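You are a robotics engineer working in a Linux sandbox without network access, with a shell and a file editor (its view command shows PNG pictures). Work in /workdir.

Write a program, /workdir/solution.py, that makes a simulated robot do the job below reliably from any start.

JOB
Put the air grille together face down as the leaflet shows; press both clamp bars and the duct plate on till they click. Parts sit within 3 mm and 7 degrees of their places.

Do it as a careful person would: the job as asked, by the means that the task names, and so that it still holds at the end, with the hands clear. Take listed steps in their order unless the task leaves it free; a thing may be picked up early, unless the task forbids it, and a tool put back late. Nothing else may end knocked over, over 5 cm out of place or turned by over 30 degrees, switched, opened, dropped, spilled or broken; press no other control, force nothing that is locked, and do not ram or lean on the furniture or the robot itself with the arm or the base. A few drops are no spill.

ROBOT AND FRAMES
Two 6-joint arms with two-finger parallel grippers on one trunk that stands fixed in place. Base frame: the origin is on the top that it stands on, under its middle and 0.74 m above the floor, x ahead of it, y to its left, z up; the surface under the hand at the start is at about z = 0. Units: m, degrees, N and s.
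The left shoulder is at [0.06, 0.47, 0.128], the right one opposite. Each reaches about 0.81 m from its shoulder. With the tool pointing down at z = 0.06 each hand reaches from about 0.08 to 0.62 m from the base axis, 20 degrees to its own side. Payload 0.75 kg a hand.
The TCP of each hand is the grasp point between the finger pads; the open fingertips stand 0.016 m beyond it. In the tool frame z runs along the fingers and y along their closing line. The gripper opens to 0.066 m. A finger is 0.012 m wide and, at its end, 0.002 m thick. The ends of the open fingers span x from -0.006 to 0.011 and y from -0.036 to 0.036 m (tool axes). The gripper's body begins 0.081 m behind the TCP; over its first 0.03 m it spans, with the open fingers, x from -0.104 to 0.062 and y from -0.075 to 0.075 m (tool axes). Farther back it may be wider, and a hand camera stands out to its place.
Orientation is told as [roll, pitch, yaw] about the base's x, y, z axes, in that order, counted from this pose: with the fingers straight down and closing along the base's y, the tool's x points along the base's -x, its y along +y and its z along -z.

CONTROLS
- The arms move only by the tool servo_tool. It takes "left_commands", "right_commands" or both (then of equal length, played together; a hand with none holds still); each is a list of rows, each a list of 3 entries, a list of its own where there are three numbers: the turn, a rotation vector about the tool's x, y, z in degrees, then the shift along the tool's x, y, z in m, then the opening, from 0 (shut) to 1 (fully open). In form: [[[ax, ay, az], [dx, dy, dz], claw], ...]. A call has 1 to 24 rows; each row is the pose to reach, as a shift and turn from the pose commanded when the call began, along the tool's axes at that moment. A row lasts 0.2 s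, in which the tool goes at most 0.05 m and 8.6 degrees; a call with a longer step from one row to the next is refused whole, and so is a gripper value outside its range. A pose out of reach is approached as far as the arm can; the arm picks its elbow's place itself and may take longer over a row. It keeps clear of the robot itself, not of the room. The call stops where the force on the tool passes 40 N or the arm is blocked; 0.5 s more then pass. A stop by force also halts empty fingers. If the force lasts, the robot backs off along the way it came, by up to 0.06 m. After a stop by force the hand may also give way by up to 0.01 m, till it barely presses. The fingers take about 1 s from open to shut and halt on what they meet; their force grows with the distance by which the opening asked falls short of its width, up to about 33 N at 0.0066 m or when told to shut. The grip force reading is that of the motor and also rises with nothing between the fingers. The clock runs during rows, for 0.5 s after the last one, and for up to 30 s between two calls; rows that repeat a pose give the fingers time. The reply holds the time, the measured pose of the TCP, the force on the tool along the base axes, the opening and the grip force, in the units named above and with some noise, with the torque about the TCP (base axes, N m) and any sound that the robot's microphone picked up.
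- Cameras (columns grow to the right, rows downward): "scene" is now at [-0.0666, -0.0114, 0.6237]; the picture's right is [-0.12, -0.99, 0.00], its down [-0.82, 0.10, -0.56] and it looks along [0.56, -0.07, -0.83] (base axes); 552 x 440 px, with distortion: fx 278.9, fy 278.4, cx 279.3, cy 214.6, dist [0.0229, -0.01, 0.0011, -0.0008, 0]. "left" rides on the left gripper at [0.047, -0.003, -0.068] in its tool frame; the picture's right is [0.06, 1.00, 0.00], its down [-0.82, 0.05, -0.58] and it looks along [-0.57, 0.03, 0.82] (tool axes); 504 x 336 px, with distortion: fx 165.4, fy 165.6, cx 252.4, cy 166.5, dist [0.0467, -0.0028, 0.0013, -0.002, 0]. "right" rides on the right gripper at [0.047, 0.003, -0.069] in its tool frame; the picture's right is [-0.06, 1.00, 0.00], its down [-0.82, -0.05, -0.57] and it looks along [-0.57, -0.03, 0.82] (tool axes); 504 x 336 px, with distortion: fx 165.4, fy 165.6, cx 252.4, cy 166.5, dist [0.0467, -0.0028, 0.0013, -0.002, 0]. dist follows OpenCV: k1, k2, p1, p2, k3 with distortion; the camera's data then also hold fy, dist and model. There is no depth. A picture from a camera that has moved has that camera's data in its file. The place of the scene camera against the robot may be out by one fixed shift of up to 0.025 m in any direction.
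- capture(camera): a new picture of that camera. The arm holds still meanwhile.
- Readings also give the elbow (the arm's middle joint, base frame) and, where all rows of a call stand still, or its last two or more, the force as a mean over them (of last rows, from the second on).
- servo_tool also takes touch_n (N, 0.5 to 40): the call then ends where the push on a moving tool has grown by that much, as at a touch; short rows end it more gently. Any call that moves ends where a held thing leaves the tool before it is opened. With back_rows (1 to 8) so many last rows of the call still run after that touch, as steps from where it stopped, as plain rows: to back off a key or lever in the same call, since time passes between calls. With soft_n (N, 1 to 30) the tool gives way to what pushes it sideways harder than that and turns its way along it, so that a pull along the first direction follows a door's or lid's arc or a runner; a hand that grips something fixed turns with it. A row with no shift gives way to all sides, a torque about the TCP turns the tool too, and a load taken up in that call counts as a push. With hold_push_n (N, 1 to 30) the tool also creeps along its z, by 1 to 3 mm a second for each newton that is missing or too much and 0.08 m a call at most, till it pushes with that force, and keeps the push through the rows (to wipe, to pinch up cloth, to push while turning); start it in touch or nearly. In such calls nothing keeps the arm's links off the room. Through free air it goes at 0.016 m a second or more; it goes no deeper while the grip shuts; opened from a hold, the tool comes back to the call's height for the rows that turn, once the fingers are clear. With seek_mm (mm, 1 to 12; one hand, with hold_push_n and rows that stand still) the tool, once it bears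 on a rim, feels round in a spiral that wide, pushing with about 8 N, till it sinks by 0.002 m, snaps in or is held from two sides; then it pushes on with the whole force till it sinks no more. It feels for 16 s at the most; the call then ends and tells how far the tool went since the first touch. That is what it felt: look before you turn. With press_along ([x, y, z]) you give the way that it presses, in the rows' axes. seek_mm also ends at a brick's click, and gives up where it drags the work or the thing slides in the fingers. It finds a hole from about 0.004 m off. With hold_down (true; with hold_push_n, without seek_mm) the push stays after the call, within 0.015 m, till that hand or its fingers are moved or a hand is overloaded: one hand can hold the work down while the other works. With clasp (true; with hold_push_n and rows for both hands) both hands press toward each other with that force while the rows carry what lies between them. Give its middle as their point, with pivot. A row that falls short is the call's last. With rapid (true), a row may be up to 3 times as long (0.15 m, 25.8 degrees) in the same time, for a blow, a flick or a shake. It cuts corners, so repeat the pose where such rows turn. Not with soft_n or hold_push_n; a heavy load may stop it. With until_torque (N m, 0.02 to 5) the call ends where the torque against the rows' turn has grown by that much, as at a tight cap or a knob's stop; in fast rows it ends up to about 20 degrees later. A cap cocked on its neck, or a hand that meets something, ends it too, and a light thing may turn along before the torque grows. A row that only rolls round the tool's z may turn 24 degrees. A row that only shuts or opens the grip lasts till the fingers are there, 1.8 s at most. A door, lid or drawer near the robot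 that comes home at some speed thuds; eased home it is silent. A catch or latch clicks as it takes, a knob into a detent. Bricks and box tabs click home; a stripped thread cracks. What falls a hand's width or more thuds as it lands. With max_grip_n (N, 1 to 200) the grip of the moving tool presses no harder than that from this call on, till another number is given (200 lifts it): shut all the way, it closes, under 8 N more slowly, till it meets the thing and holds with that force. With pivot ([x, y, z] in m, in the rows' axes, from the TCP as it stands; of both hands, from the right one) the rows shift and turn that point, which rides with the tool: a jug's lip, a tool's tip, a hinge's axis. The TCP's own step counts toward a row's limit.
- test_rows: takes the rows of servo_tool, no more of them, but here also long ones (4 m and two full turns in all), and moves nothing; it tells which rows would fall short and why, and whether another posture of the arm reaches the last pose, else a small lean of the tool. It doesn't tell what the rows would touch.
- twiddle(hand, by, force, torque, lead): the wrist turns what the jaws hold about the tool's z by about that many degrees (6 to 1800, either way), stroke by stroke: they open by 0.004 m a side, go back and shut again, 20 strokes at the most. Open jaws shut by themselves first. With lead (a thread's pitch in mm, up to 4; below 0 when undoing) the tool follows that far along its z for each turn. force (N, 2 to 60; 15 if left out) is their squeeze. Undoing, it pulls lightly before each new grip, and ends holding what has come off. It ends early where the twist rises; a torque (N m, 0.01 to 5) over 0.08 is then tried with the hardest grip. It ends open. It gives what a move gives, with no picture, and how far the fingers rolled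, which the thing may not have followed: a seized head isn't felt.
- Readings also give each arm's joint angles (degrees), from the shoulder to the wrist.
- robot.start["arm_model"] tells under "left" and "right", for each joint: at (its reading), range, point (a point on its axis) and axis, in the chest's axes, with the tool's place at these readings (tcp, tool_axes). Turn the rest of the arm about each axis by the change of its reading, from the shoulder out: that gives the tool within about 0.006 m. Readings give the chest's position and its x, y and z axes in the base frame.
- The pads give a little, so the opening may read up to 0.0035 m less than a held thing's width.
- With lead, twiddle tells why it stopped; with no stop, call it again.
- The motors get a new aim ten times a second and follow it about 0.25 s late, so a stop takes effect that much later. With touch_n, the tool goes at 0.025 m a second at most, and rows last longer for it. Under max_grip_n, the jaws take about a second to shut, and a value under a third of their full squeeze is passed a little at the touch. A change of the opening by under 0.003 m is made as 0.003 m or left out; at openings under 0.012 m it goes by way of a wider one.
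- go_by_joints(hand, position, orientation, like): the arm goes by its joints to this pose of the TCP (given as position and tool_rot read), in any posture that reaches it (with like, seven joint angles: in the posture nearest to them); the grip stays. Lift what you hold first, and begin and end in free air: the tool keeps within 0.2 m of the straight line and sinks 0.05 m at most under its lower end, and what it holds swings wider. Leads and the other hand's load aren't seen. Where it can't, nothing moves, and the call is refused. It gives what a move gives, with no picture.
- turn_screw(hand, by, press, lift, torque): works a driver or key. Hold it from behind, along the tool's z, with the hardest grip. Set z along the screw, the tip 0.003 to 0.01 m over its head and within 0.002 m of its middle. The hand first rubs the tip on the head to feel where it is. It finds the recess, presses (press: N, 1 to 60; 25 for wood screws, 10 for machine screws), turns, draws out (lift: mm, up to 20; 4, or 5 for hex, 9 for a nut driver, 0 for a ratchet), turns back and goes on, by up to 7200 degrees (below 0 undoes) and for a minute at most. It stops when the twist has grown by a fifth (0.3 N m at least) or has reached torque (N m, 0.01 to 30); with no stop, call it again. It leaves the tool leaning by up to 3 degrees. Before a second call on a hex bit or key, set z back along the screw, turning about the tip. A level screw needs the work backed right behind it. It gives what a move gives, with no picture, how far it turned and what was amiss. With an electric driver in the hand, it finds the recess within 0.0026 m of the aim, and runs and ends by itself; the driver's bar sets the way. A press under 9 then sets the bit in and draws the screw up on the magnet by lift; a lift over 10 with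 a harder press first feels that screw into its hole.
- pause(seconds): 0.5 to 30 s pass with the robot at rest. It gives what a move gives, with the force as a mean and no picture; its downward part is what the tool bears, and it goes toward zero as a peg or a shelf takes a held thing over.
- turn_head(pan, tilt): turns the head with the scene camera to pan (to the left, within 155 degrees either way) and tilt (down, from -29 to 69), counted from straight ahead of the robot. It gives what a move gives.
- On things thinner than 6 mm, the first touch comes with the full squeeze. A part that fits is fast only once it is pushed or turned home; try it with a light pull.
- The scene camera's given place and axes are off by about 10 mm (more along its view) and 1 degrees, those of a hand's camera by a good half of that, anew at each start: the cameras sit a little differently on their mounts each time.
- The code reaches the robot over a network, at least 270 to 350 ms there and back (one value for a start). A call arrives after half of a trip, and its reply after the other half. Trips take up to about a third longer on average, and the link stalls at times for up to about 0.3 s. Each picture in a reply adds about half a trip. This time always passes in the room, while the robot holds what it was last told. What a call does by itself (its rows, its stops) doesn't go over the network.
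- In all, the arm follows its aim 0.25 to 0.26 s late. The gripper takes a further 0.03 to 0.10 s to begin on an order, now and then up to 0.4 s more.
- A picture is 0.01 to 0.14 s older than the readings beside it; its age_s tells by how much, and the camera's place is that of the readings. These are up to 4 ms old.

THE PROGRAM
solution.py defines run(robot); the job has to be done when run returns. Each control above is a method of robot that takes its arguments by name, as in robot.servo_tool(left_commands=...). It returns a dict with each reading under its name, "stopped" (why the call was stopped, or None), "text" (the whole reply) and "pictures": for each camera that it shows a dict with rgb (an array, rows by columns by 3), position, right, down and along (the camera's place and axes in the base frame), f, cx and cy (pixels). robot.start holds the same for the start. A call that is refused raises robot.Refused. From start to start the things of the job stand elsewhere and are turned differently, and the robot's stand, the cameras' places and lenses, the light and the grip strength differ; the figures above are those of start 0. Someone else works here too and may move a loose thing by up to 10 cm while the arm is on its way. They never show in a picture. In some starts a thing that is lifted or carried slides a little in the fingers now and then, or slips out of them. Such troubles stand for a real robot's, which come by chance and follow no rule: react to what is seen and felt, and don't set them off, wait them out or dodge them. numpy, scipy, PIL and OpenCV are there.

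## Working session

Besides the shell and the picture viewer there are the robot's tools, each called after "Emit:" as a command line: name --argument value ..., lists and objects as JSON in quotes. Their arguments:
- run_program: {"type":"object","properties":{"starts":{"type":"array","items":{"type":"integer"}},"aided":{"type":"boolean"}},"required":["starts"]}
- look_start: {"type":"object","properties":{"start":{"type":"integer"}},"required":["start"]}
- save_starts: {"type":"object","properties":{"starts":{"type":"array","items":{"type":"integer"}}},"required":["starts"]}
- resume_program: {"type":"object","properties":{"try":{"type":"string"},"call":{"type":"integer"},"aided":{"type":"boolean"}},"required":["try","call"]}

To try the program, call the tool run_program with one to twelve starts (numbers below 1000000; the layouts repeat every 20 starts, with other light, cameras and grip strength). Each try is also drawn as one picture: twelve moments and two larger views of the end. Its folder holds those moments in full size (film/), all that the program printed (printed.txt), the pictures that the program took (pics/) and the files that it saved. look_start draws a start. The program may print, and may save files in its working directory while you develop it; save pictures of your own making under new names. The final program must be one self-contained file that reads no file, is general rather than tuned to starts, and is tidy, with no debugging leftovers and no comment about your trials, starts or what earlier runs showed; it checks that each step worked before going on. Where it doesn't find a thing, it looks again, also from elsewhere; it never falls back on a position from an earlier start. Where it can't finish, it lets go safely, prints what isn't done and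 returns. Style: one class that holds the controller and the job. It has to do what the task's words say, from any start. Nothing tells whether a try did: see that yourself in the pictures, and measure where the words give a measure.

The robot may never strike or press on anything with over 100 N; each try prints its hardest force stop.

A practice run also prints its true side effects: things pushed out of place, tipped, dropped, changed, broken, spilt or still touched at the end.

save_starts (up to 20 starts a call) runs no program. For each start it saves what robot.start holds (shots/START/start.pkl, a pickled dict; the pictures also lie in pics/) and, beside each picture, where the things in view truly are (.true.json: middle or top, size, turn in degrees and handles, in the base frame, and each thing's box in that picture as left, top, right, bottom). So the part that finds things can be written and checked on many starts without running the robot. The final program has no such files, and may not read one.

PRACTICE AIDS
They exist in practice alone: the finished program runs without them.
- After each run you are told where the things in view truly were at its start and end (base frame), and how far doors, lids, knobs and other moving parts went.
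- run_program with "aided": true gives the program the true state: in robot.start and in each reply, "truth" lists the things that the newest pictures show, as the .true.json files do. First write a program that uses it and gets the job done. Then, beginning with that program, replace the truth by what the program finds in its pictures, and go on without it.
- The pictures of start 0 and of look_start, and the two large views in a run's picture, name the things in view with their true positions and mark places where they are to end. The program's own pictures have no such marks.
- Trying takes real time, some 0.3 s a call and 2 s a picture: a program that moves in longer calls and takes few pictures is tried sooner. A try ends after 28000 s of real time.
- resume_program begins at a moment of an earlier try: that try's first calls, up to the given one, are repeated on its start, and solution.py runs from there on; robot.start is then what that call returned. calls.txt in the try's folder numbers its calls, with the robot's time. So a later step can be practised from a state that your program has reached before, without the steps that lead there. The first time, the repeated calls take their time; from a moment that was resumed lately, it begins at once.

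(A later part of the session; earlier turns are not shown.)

Emit:
run_program --starts '[427,1087,1009,1022,1091,1006]' --aided true

```text
start 427: the program ran to its end; ended at 1849 s after 538 calls; force stops 0; side effects: none; picture: runs/048_start427/film.png
truly, at the start (base frame, m): grille frame middle [0.312, 0.051, 0.022], turned -100.0 degrees; grille slat middle [0.225, 0.32, 0.019], turned -90.0 degrees; grille slat middle [0.253, 0.32, 0.019], turned -90.0 degrees; grille slat middle [0.281, 0.32, 0.019], turned -90.0 degrees; grille slat middle [0.309, 0.32, 0.019], turned -90.0 degrees; grille slat middle [0.337, 0.32, 0.019], turned -90.0 degrees; grille slat middle [0.365, 0.32, 0.019], turned -90.0 degrees; grille slat middle [0.393, 0.32, 0.019], turned -90.0 degrees; filter cassette middle [0.269, -0.188, 0.021], turned -100.0 degrees; draught shutter middle [0.571, 0.345, 0.026], turned 129.0 degrees; clamp bar middle [0.427, 0.32, 0.014], turned 0.0 degrees; clamp bar middle [0.459, 0.32, 0.014], turned 0.0 degrees; duct plate middle [0.495, -0.206, 0.032], turned -89.0 degrees; grille slat board middle [0.38, 0.32, 0.009], turned -90.0 degrees; grille filter board middle [0.399, -0.208, 0.005], turned -89.0 degrees; air grille leaflet middle [0.681, 0.042, 0.133], turned -89.0 degrees
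truly, at the end (base frame, m): grille frame middle [0.313, 0.05, 0.022], turned -100.0 degrees; grille slat middle [0.373, 0.039, 0.014], turned -100.0 degrees; grille slat middle [0.353, 0.044, 0.014], turned -100.0 degrees; grille slat middle [0.333, 0.046, 0.014], turned -100.0 degrees; grille slat middle [0.312, 0.31, 0.027], turned -90.0 degrees; grille slat middle [0.313, 0.049, 0.014], turned -100.0 degrees; grille slat middle [0.294, 0.053, 0.014], turned -100.0 degrees; grille slat middle [0.274, 0.056, 0.014], turned -100.0 degrees; filter cassette middle [0.269, -0.188, 0.021], turned -100.0 degrees; draught shutter middle [0.572, 0.345, 0.026], turned 129.0 degrees; clamp bar middle [0.427, 0.32, 0.014], turned 0.0 degrees; clamp bar middle [0.459, 0.32, 0.014], turned 0.0 degrees; duct plate middle [0.495, -0.206, 0.032], turned -89.0 degrees; grille slat board middle [0.38, 0.32, 0.009], turned -90.0 degrees; grille filter board middle [0.399, -0.208, 0.005], turned -89.0 degrees
the slat catches on the rim
the slat did not go in
no slat is to be found
no slat is to be found
no slat is to be found
no slat is to be found
no slat is to be found
Not fitted: slat, clamp bar, clamp bar, filter cassette, duct plate, d

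start 1087: the program ran to its end; ended at 871 s after 378 calls; force stops 0; side effects: none; picture: runs/048_start1087/film.png
truly, at the start (base frame, m): grille frame middle [0.312, 0.051, 0.022], turned -100.0 degrees; grille slat middle [0.225, 0.32, 0.019], turned -90.0 degrees; grille slat middle [0.253, 0.32, 0.019], turned -90.0 degrees; grille slat middle [0.281, 0.32, 0.019], turned -90.0 degrees; grille slat middle [0.309, 0.32, 0.019], turned -90.0 degrees; grille slat middle [0.337, 0.32, 0.019], turned -90.0 degrees; grille slat middle [0.365, 0.32, 0.019], turned -90.0 degrees; grille slat middle [0.393, 0.32, 0.019], turned -90.0 degrees; filter cassette middle [0.269, -0.188, 0.021], turned -100.0 degrees; draught shutter middle [0.571, 0.345, 0.026], turned 129.0 degrees; clamp bar middle [0.427, 0.32, 0.014], turned 0.0 degrees; clamp bar middle [0.459, 0.32, 0.014], turned 0.0 degrees; duct plate middle [0.494, -0.206, 0.032], turned -89.0 degrees; grille slat board middle [0.38, 0.32, 0.009], turned -90.0 degrees; grille filter board middle [0.399, -0.208, 0.005], turned -89.0 degrees; air grille leaflet middle [0.681, 0.042, 0.133], turned -89.0 degrees
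truly, at the end (base frame, m): grille frame middle [0.317, 0.044, 0.022], turned -100.0 degrees; draught shutter middle [0.318, 0.043, 0.079], turned 80.0 degrees; duct plate middle [0.317, 0.044, 0.059], turned -10.0 degrees; grille slat board middle [0.381, 0.32, 0.009], turned -90.0 degrees; grille filter board middle [0.399, -0.208, 0.005], turned -89.0 degrees
stopped in row 5 (left hand): the held thing left the tool; the comman
The grille is assembled.

start 1009: the program ran to its end; ended at 881 s after 367 calls; force stops 0; side effects: none; picture: runs/048_start1009/film.png
truly, at the start (base frame, m): grille frame middle [0.217, 0.023, 0.022], turned -91.0 degrees; grille slat middle [0.113, 0.258, 0.019], turned -85.0 degrees; grille slat middle [0.141, 0.261, 0.019], turned -85.0 degrees; grille slat middle [0.169, 0.263, 0.019], turned -85.0 degrees; grille slat middle [0.197, 0.265, 0.019], turned -85.0 degrees; grille slat middle [0.225, 0.268, 0.019], turned -85.0 degrees; grille slat middle [0.253, 0.27, 0.019], turned -85.0 degrees; grille slat middle [0.281, 0.272, 0.019], turned -85.0 degrees; filter cassette middle [0.14, -0.187, 0.021], turned 171.0 degrees; draught shutter middle [0.429, 0.351, 0.028], turned -89.0 degrees; clamp bar middle [0.315, 0.275, 0.014], turned 5.0 degrees; clamp bar middle [0.422, 0.2, 0.014], turned 161.0 degrees; duct plate middle [0.356, -0.321, 0.032], turned -96.0 degrees; grille slat board middle [0.268, 0.271, 0.009], turned -85.0 degrees; grille filter board middle [0.29, -0.225, 0.005], turned -90.0 degrees; air grille leaflet middle [0.576, 0.02, 0.133], turned -90.0 degrees
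truly, at the end (base frame, m): grille frame middle [0.217, 0.026, 0.022], turned -91.0 degrees; draught shutter middle [0.217, 0.026, 0.079], turned -91.0 degrees; duct plate middle [0.217, 0.026, 0.059], turned -91.0 degrees; grille slat board middle [0.267, 0.271, 0.009], turned -85.0 degrees; grille filter board middle [0.29, -0.225, 0.005], turned -90.0 degrees
The grille is assembled.

start 1022: the program ran to its end; ended at 1018 s after 452 calls; force stops 0; side effects: none; picture: runs/048_start1022/film.png
truly, at the start (base frame, m): grille frame middle [0.29, 0.009, 0.022], turned -78.0 degrees; grille slat middle [0.168, 0.27, 0.019], turned -86.0 degrees; grille slat middle [0.196, 0.272, 0.019], turned -86.0 degrees; grille slat middle [0.224, 0.274, 0.019], turned -86.0 degrees; grille slat middle [0.252, 0.276, 0.019], turned -86.0 degrees; grille slat middle [0.28, 0.277, 0.019], turned -86.0 degrees; grille slat middle [0.308, 0.279, 0.019], turned -86.0 degrees; grille slat middle [0.336, 0.281, 0.019], turned -86.0 degrees; filter cassette middle [0.247, -0.25, 0.021], turned -89.0 degrees; draught shutter middle [0.46, 0.288, 0.028], turned -86.0 degrees; clamp bar middle [0.37, 0.283, 0.014], turned 4.0 degrees; clamp bar middle [0.402, 0.285, 0.014], turned 4.0 degrees; duct plate middle [0.442, -0.247, 0.032], turned -89.0 degrees; grille slat board middle [0.323, 0.28, 0.009], turned -86.0 degrees; grille filter board middle [0.347, -0.249, 0.005], turned -89.0 degrees; air grille leaflet middle [0.628, 0.002, 0.133], turned -89.0 degrees
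truly, at the end (base frame, m): grille frame middle [0.293, 0.002, 0.022], turned -78.0 degrees; draught shutter middle [0.293, 0.001, 0.079], turned -78.0 degrees; duct plate middle [0.293, 0.002, 0.059], turned -79.0 degrees; grille slat board middle [0.323, 0.28, 0.009], turned -86.0 degrees; grille filter board middle [0.347, -0.249, 0.005], turned -89.0 degrees
the slat did not go in
the clamp bar did not go in
The grille is assembled.

start 1091: the program ran to its end; ended at 1073 s after 496 calls; force stops 0; side effects: none; picture: runs/048_start1091/film.png
truly, at the start (base frame, m): grille frame middle [0.33, 0.011, 0.022], turned -92.0 degrees; grille slat middle [0.22, 0.27, 0.019], turned -90.0 degrees; grille slat middle [0.248, 0.27, 0.019], turned -90.0 degrees; grille slat middle [0.276, 0.27, 0.019], turned -90.0 degrees; grille slat middle [0.304, 0.269, 0.019], turned -90.0 degrees; grille slat middle [0.332, 0.269, 0.019], turned -90.0 degrees; grille slat middle [0.36, 0.269, 0.019], turned -90.0 degrees; grille slat middle [0.388, 0.269, 0.019], turned -90.0 degrees; filter cassette middle [0.222, -0.303, 0.021], turned -97.0 degrees; draught shutter middle [0.564, 0.34, 0.026], turned -174.0 degrees; clamp bar middle [0.422, 0.269, 0.014], turned 0.0 degrees; clamp bar middle [0.454, 0.269, 0.014], turned 0.0 degrees; duct plate middle [0.487, -0.274, 0.032], turned -90.0 degrees; grille slat board middle [0.375, 0.269, 0.009], turned -90.0 degrees; grille filter board middle [0.392, -0.274, 0.005], turned -90.0 degrees; air grille leaflet middle [0.679, -0.03, 0.133], turned -90.0 degrees
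truly, at the end (base frame, m): grille frame middle [0.335, 0.013, 0.022], turned -92.0 degrees; draught shutter middle [0.335, 0.013, 0.079], turned 92.0 degrees; duct plate middle [0.335, 0.013, 0.059], turned -91.0 degrees; grille slat board middle [0.375, 0.269, 0.009], turned -90.0 degrees; grille filter board middle [0.392, -0.274, 0.005], turned -90.0 degrees
The grille is assembled.

start 1006: the program ran to its end; ended at 1005 s after 421 calls; force stops 0; side effects: none; picture: runs/048_start1006/film.png
truly, at the start (base frame, m): grille frame middle [0.38, -0.033, 0.022], turned -170.0 degrees; grille slat middle [0.22, 0.218, 0.019], turned -88.0 degrees; grille slat middle [0.248, 0.219, 0.019], turned -88.0 degrees; grille slat middle [0.276, 0.22, 0.019], turned -88.0 degrees; grille slat middle [0.304, 0.221, 0.019], turned -88.0 degrees; grille slat middle [0.332, 0.221, 0.019], turned -88.0 degrees; grille slat middle [0.36, 0.222, 0.019], turned -88.0 degrees; grille slat middle [0.388, 0.223, 0.019], turned -88.0 degrees; filter cassette middle [0.227, -0.291, 0.021], turned 175.0 degrees; draught shutter middle [0.56, 0.296, 0.027], turned 132.0 degrees; clamp bar middle [0.422, 0.224, 0.014], turned 2.0 degrees; clamp bar middle [0.454, 0.225, 0.014], turned 2.0 degrees; duct plate middle [0.485, -0.275, 0.032], turned -90.0 degrees; grille slat board middle [0.375, 0.223, 0.009], turned -88.0 degrees; grille filter board middle [0.39, -0.275, 0.005], turned -90.0 degrees; air grille leaflet middle [0.676, -0.03, 0.133], turned -90.0 degrees
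truly, at the end (base frame, m): grille frame middle [0.373, -0.032, 0.022], turned 169.0 degrees; grille slat middle [0.36, -0.091, 0.014], turned -11.0 degrees; grille slat middle [0.364, -0.071, 0.014], turned -11.0 degrees; grille slat middle [0.368, -0.051, 0.014], turned -11.0 degrees; grille slat middle [0.373, -0.032, 0.014], turned -11.0 degrees; grille slat middle [0.377, -0.012, 0.014], turned -12.0 degrees; grille slat middle [0.38, 0.008, 0.014], turned -11.0 degrees; grille slat middle [0.384, 0.028, 0.014], turned -11.0 degrees; filter cassette middle [0.227, -0.291, 0.021], turned 175.0 degrees; draught shutter middle [0.56, 0.296, 0.027], turned 132.0 degrees; clamp bar middle [0.324, -0.022, 0.029], turned -11.0 degrees; clamp bar middle [0.454, 0.225, 0.014], turned 2.0 degrees; duct plate middle [0.485, -0.275, 0.032], turned -90.0 degrees; grille filter board middle [0.39, -0.275, 0.005], turned -90.0 degrees; grille slat board middle [0.375, 0.223, 0.009], turned -88.0 degrees
the clamp bar is not where it was
the clamp bar is not where it was
the clamp bar is not where it was
the clamp bar is not where it was
the clamp bar is not where it was
Not fitted: clamp bar, filter cassette, duct plate, draught shutter
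```

```bash
cd /workdir && cp solution_v9_prod.py solution.py; grep -h GAINS runs/048_*/dev.txt; python chk.py 048
```

```text
GAINS {'left': np.float64(1.967741935483871)} 305
GAINS {'left': np.float64(1.4244186046511629)} 245
GAINS {'left': np.float64(1.96)} 245
GAINS {'left': np.float64(1.4333333333333333)} 215
GAINS {'left': np.float64(2.099236641221374)} 275
GAINS {} 250
048_start427 slat6 1.1/0/0 bar0 - cas0 - pl0 - sh0 - snaps 0 pops 0 thud 0 hunts 26 troubles 7 ['END 6 calls 538 time 1848.8 rss 327']
048_start1006 slat7 1.6/1/0 bar1 0.5/0/0 cas0 - pl0 - sh0 - snaps 1 pops 0 thud 0 hunts 5 troubles 5 ['END 8 calls 421 time 1004.6 rss 275']
048_start1009 slat7 2.0/0/0 bar2 0.9/0/0 cas1 1.4/0/0 pl1 0.0/0/0 sh1 0.5/0/0 snaps 3 pops 0 thud 0 hunts 2 troubles 0 ['END 12 calls 367 time 880.4 rss 553']
048_start1022 slat7 2.0/1/0 bar2 0.4/0/0 cas1 1.4/1/0 pl1 0.0/1/0 sh1 1.1/0/0 snaps 3 pops 0 thud 0 hunts 0 troubles 2 ['END 12 calls 452 time 1017.5 rss 388']
048_start1087 slat7 1.6/0/0 bar2 0.4/0/0 cas1 0.0/0/0 pl1 0.0/0/0 sh1 1.5/0/0 snaps 3 pops 0 thud 0 hunts 1 troubles 1 ['END 12 calls 378 time 870.5 rss 384']
048_start1091 slat7 1.0/0/0 bar2 0.7/0/0 cas1 0.0/1/0 pl1 0.0/1/0 sh1 0.5/4/0 snaps 3 pops 0 thud 0 hunts 0 troubles 0 ['END 12 calls 496 time 1072.7 rss 388']
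```

```bash
cd /workdir; ls; cat build.sh; diff -r src src_v9; wc -l solution.py
```

```text
bias.py
build.sh
c1.py
c2.py
c3.py
c4.py
c5.py
chk.py
ctx.py
dev.py
e1.pkl
e1.py
e2.pkl
e2.py
e3.py
e4.py
e5.py
ed.py
ev.py
ev2.py
ex.py
explore_body.py
fb.py
fe.py
fl.py
frame_cal.pkl
frame_cal2.pkl
geo.py
gl.py
h0.pkl
h0.py
h1.pkl
h1.py
h2.py
h3.py
h4.pkl
h4.py
h5.py
hd.py
ho.pkl
ho.py
ho2.py
ho3.pkl
ho3.py
ho4.py
ho5.py
inside.py
j1.py
j2.py
j3.py
j4.py
k0.pkl
k0.py
k1.py
k2.py
k2f.py
kin.py
lay.py
lg.py
lib0.py
m1.py
m2.py
m3.py
m4.py
m5.py
m6.py
m7.py
m8.py
mont.py
p1.py
p2.py
pics
pm.py
runs
seq.py
sh.py
shots
shp.py
slips.py
solution.py
solution_v7_prod.py
solution_v9_prod.py
src
src_v1
src_v2
src_v3
src_v4
src_v5
src_v6
src_v7
src_v8
src_v8b
src_v9
src_v9a
start0
t1.pkl
t1.py
t10.py
t11.py
t2.py
t3.py
t4.py
t5.py
t6.py
t7.py
t8.py
t9.py
t_new.py
tp.sh
tr.py
u1.py
u2.py
u3.py
u4.py
undefined.py
v
w1.py
w2.py
w3.py
w4.py
w5.py
w6.py
x_collect.py
x_fine.py
x_press.py
z1.py
zoom.py
#!/bin/bash
cd /workdir
if [ "$1" = dev ]; then cat src/[a-f]_*.py src/z_debug.py | sed "s/^#DROPS/$2/; s/^#GAINS/$3/" > solution.py; else cat src/[a-f]_*.py > solution.py; fi
python -c "import ast;ast.parse(open('solution.py').read())"; wc -l solution.py; python undefined.py solution.py
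diff -r src/d_vision.py src_v9/d_vision.py
29c29
<     """A picture with its lens, its reported pose (`camera`) and the share that is burnt out, if large (`glare`)."""
---
>     """A picture with its lens and, as `camera`, its pose as the robot reports it."""
35d34
<     burnt_out = np.mean(rgb[..., 1] > 250)
39c38
<                   glare=burnt_out * (burnt_out > 0.08), fingers=[], maps={})
---
>                   fingers=[], maps={})
233c232
<         if kind.name == BAR.name and max(tints(views, kind, fit.pose, REDNESS)) < 0.42 - views[0].glare / 1.5:
---
>         if kind.name == BAR.name and max(tints(views, kind, fit.pose, REDNESS)) < 0.42:
268c267
<     def across(x, z, *pixels, image=cue):
---
>     def across(x, z, *pixels):
272c271
<         return np.array([cv2.remap(image, np.float32((left + right) / 2 + side * beside), None, cv2.INTER_LINEAR,
---
>         return np.array([cv2.remap(cue, np.float32((left + right) / 2 + side * beside), None, cv2.INTER_LINEAR,
283,286d281
<     if view.glare:
<         # Before a burnt-out background the far end cannot show, which does not speak against its being there.
<         lost = (across(length, top, 0, 0, image=view.rgb[..., 1].copy()) > 245).all(0)
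<         far = np.maximum(far, 0.8 * lost * (pitches == 0)[:, None])
diff -r src/f_job.py src_v9/f_job.py
239,241d238
<         # A burnt-out picture shows fewer edges, and not the ends of a slat, from which its height is told.
<         if views[0].glare and thing.kind is SLAT and slack is LEVEL:
<             slack = SLID
244c241
<             if fit.score > least * self.strictness * (1 - 0.8 * views[0].glare):
---
>             if fit.score > least * self.strictness:
diff -r src/z_debug.py src_v9/z_debug.py
11d10
< if MODE == 'glare': GrilleJob.persist = (lambda f: lambda s, step, attempts: f(s, step, min(attempts, 5)))(GrilleJob.persist); SEARCH_PLACES = []
26,44d24
< _tints = tints
< def tints(views, kind, T, cue):
<     r = _tints(views, kind, T, cue); say('      tints', kind.name, [round(float(x), 2) for x in r])
<     return [1] if MODE == 'lax' else r
< GAINS = {}
< #GAINS
< def choose_gain(start):
<     if MODE != 'glare': return
<     k = int(abs(start['left_position'][0]) * 1e4) % 5
<     cam, target = (('left', 215), ('left', 245), ('left', 275), ('right', 250), ('left', 305))[k]
<     if np.median(np.asarray(start['pictures']['left']['rgb'])[:130, 100:400, 1]) < 240:
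<         GAINS[cam] = target / np.median(np.asarray(start['pictures'][cam]['rgb'])[:130, 100:400, 1])
<     say('GAINS', GAINS, target)
< def burn(reply):
<     for cam, g in GAINS.items():
<         p = (reply.get('pictures') or {}).get(cam)
<         if p is not None and not p.get('burnt'):
<             p['rgb'] = np.clip(np.asarray(p['rgb'], np.float32) * g, 0, 255).astype(np.uint8); p['burnt'] = True
<     return reply
46c26
<     def __init__(s, robot): s.r = robot; choose_gain(robot.start); s.start = burn(robot.start); s.Refused = robot.Refused; s.n = 0; s.truth = None
---
>     def __init__(s, robot): s.r = robot; s.start = robot.start; s.Refused = robot.Refused; s.n = 0; s.truth = None
49c29
<             r = burn(getattr(s.r, name)(**k)); s.n += 1
---
>             r = getattr(s.r, name)(**k); s.n += 1
70c50
<         say(f'  look {NSHOT[0]} {camera} #{r0.n} t={s.reply["time"]} real={time.time()-T0:.0f} glare={v.glare:.2f}'); NSHOT[0] += 1
---
>         say(f'  look {NSHOT[0]} {camera} #{r0.n} t={s.reply["time"]} real={time.time()-T0:.0f}'); NSHOT[0] += 1
167,168d146
<     def __setattr__(s, name, value):
<         object.__setattr__(s, name, value * 0.7 if name == 'strictness' and MODE == 'lax' else value)
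1513 solution.py
```

```bash
cd /workdir; tail -60 runs/048_start1006/dev.txt; ls runs | tail -30
```

```text
  look 104 left #394 t=905.1 real=702 glare=0.42
  look 105 left #396 t=909.1 real=704 glare=0.44
   search FRAME 9 sc 0.43 d [-3.4 -1.6 -3.7  0.2 -1.   0.7] [] 1.8s
      tints clamp bar [0.58, 0.7, 1.66]
      tints clamp bar [0.66, 0.78, 1.47]
      tints clamp bar [0.55, 0.63, 1.45]
      tints clamp bar [0.32, 0.76, 1.58]
      tints clamp bar [0.17, 0.4, 1.41]
      tints clamp bar [0.13, 0.23, 0.21]
      tints clamp bar [0.43, 0.76, 1.55]
      tints clamp bar [0.43, 0.98, 1.53]
   search BAR 120 sc 0.44 d [-4.2 -7.8  9.2 -3.1 -0.7  0.9] [0.41, 0.35] 11.7s
>> HUNT True BAR [447.  223.4  14.2] yaw -89 tilt 3 truth [454. 225.  14.] yaw 2.0 tilt 0
  look 106 left #398 t=928.9 real=734 glare=0.33
      tints clamp bar [0.32]
      tints clamp bar [0.29]
   search BAR 20 sc 0.53 d [ 5.6  7.6 -6.8 -0.  -0.1 -1.2] [] 0.4s
PLAN left BAR 8 lean 15 at [454.  217.7   2.1  -3.2   1.8 -90.5] tidy False
  look 107 left #400 t=932.2 real=736 glare=0.14
      tints clamp bar [0.23]
      tints clamp bar [0.23]
      tints clamp bar [0.25]
      tints clamp bar [0.23]
      tints clamp bar [0.27]
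   search BAR 6  [] 0.4s
TROUBLE the clamp bar is not where it was
>> free_hands [] {'let_go': True} #400
>> find_frame [] {} #403
  look 108 right #406 t=946.8 real=742 glare=0.00
   search FRAME 120 sc 0.76 d [ 3.4  1.6  0.9  0.4  0.4 -0.6] [0.62, 0.61] 7.6s
  look 109 left #409 t=963.1 real=758 glare=0.49
  look 110 left #411 t=967.2 real=760 glare=0.48
  look 111 left #413 t=971.2 real=762 glare=0.41
   search FRAME 9 sc 0.45 d [-2.4 -1.7 -3.4 -0.2 -0.3  0.4] [] 1.7s
      tints clamp bar [0.69, 0.7, 1.27]
      tints clamp bar [0.69, 0.68, 1.65]
      tints clamp bar [0.66, 0.72, 1.61]
      tints clamp bar [0.22, 0.2, 0.02]
      tints clamp bar [0.59, 0.66, 1.27]
      tints clamp bar [0.67, 0.64, 1.35]
      tints clamp bar [0.59, 0.77, 1.48]
      tints clamp bar [0.25, 0.25, 0.22]
   search BAR 120 sc 0.44 d [-7.3 -6.9  9.  -2.3  0.7  1.8] [0.42, 0.38] 11.8s
>> HUNT True BAR [447.4 225.   14. ] yaw -89 tilt 2 truth [454. 225.  14.] yaw 2.0 tilt 0
  look 112 left #415 t=991.0 real=783 glare=0.31
      tints clamp bar [0.35]
      tints clamp bar [0.35]
   search BAR 20 sc 0.52 d [ 6.2  7.3 -4.   0.  -0.2 -1.5] [] 0.3s
PLAN left BAR 8 lean 20 at [454.5 219.1   4.6  -1.4   2.2 -90.3] tidy False
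  look 113 left #417 t=994.2 real=785 glare=0.16
      tints clamp bar [0.12]
      tints clamp bar [0.12]
      tints clamp bar [0.12]
      tints clamp bar [0.06]
      tints clamp bar [0.06]
   search BAR 6  [] 0.4s
TROUBLE the clamp bar is not where it was
>> free_hands [] {'let_go': True} #417
TROUBLE Not fitted: clamp bar, filter cassette, duct plate, draught shutter
END 8 calls 421 time 1004.6 rss 275
043_start413
043_start414
043_start415
043_start416
043_start417
043_start418
043_start419
044_start420
044_start421
044_start422
044_start423
044_start424
044_start425
044_start426
044_start427
044_start428
044_start429
046_start427
047_start1002
047_start1006
047_start1009
047_start1064
047_start1091
047_start427
048_start1006
048_start1009
048_start1022
048_start1087
048_start1091
048_start427
```

```bash
cd /workdir; sed -n 195,260p src/d_vision.py; sed -n 222,275p src/f_job.py; ls runs/048_start1006 | head -30; ls runs/048_start1006/pics | tail -20
```

```text
            matches = matches + (step_maps(view, tolerance)[direction % 16, v, u, channel] * inside).sum(1)
            weight = weight + inside.sum(1)
        scores = np.zeros(len(shifts))
        scores[hopeful] = matches / weight
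        hopeful = np.argsort(-scores)[:max(50, len(shifts) // 12)]
    return scores


def search(views, kind, around, reach, turn, slack, others=(), tries=2, heights=(0,), tilts=((0, 0),)):
    """Fits of a thing that lies within `reach` and `turn` of the pose `around`, best first.

    `others` are the bodies that may hide it; `heights` and `tilts` are further ways in which it may be off.
    """
    distance = np.mean([norm((around - view.camera)[:3, 3]) for view in views])
    tolerance = 2 if distance > 400 else 3
    step = tolerance * distance / views[0].focal[0]
    tiles = int(np.ceil(reach / (0.25 * distance)))
    grid = np.linspace(-1, 1, 2 * int(np.ceil(reach / tiles / step)) + 1) * reach / tiles
    shifts = np.array(list(product(grid, grid, heights))) @ around[:3, :3].T
    middles = (2 * np.arange(tiles) + 1) * reach / tiles - reach
    turn = min(turn, kind.period / 2)
    yaws = np.linspace(-turn, turn, 1 + 2 * int(turn / min(np.degrees(2 * step / kind.radius), 15) + 0.7))
    candidates = []
    for x, y, yaw, tilt in product(middles, middles, yaws if len(yaws) > 1 else [0], tilts):
        T = around @ flat(x, y, 0, yaw) @ pose(turn=(*tilt, 0))
        scores = sweep(views, kind.shape, T, shifts, tolerance, others if reach < 100 else (), kind.ground)
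        candidates += [(scores[i], pose(shifts[i]) @ T) for i in np.argsort(-scores)[:40]]
    starts = []
    for score, T in sorted(candidates, key=lambda c: -c[0]):
        if len(starts) < tries and score > 0.15 and all(gap(kind, T, S) > 4 * step for S in starts):
            starts.append(T)
    near = reach <= 15
    if near:
        starts += [around @ flat(x) for x in ((0, -5, 5) if kind.slim else (0,))]
    reaches = (2 * tolerance + 1, 4, 3, 2)
    fits = [refine(views, kind.shape, T, slack, others, kind.ground, around if near else T, reaches) for T in starts]
    distinct = []
    for fit in sorted(fits, key=lambda fit: 0.004 * near * gap(kind, fit.pose, around) - fit.score):
        if kind.name == BAR.name and max(tints(views, kind, fit.pose, REDNESS)) < 0.42 - views[0].glare / 1.5:
            continue
        if all(gap(kind, fit.pose, better.pose) > 8 for better in distinct):
            distinct.append(fit)
    return distinct


def gap(kind, A, B):
    """How far apart two poses of a thing lie on the table, at its rim."""
    return norm(A[:2, 3] - B[:2, 3]) + kind.radius * abs(np.radians(wrap(yaw_of(A) - yaw_of(B), kind.period))) / 2


def tints(views, kind, T, cue):
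    """How much more of a colour the top of a long part has than most of the picture, wherever it shows."""
    found = []
    for view in views:
        pixels = project(view, apply(T, [(x, 0, kind.top) for x in range(-70, 71, 10)]))
        u, v = np.clip(pixels.round(), 0, view.size - 1).astype(int).T
        colour = np.where(view.hidden, np.nan, np.log(view.rgb + 20) @ np.float32(cue))
        if not view.hidden[v, u].all():
            found.append(np.nanmedian(colour[v, u]) - np.nanmedian(colour[::4, ::4]))
    return found or [0]


def follow_ends(view, kind, T, lengthwise):
    """Corrects the pose of a slat or bar in the fingers (its x pointing away) from where its ends show.

    Its far end tells best how it has turned about the pads, its near end how far it has slid `lengthwise`.
        self.park(OTHER[hand])
        self.arms[hand].opening = OPEN
        self.travel(hand, within_reach(hand, hand_at(position, yaw + turn, lean)))
        return self.look(hand)

    def look_all_round(self, T):
        hand = self.free_hand(T)
        return [self.hover(hand, T, stand) for stand in ALL_ROUND]

    def watch(self, hand):
        self.arms[hand].opening = OPEN
        self.travel(hand, self.lookout(hand), 150)
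        self.sight_frame(self.look(hand), 15, 4)

    def sight(self, views, thing, reach, turn, slack=LEVEL, least=0.5, heights=(0,)):
        """Finds a thing near where it was last seen and notes its pose; False if it is not there."""
        others = bodies([self.frame] + [arm.held for arm in self.arms.values()], without=thing)
        # A burnt-out picture shows fewer edges, and not the ends of a slat, from which its height is told.
        if views[0].glare and thing.kind is SLAT and slack is LEVEL:
            slack = SLID
        fits = search(views, thing.kind, thing.pose, reach, turn, slack, others, 2 if reach < 30 else 10, heights)
        for fit in fits:
            if fit.score > least * self.strictness * (1 - 0.8 * views[0].glare):
                thing.pose = fit.pose
                return True
        return False

    def sight_frame(self, view, reach=9, turn=2, least=0.45):
        self.frame.pose = level(self.frame.pose)
        expect(self.sight([view], self.frame, reach, turn, least=least), 'the frame is not where it was')

    def known(self):
        return [self.frame] + [part for part in self.loose if not part.strayed]

    def beside(self, part, distance):
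        """The long parts that lie alongside a part within a distance, other than as they were laid out."""
        limits, here = (80, distance, 16, 20), inv(level(part.pose))
        return [p for p in self.known() if p.kind.slim and p is not part and not (p.tidy and part.tidy)
                and (abs(np.r_[apply(here, p.pose[:3, 3]), wrap(yaw_of(here @ p.pose), 180)]) < limits).all()]

    def spot(self, view, kind):
        """Where things of a kind seem to lie in the scene camera's picture, the likeliest first."""
        fits = search([view], kind, flat(350, 0, kind.floor), 400, 180, SPOTTED, tries=12 if kind.radius < 90 else 6)
        fits = [fit for fit in fits if norm(fit.pose[:2, 3]) > TRUNK_ROOM and fit.pose[0, 3] > 40
                and norm(fit.pose[:2, 3] - shoulder(side_of(fit.pose))[:2]) < FARTHEST]
        return [new_thing(kind, level(fit.pose, kind.floor)) for fit in fits if fit.score > 0.85 * fits[0].score]

    def calibrate(self, hand, thing):
        """Learns the offsets of the joint readings from looks at a thing that lies level; False if it is not seen."""
        for stand, reach in zip(LEFT_AND_RIGHT, (55, 35)):
            thing.pose = level(thing.pose, thing.kind.floor)
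            if not self.sight([self.hover(hand, thing.pose, stand)], thing, reach, 9, ROUGH):
                return False
            in_tool = inv(self.tool(hand)) @ thing.pose
calls.txt
dev.txt
film
film.png
pics
printed.txt
shots.pk
solution.py
441_left.json
441_left.png
443_left.json
443_left.png
446_left.json
446_left.png
448_left.json
448_left.png
454_right.json
454_right.png
457_left.json
457_left.png
459_left.json
459_left.png
461_left.json
461_left.png
464_left.json
464_left.png
466_left.json
466_left.png
```

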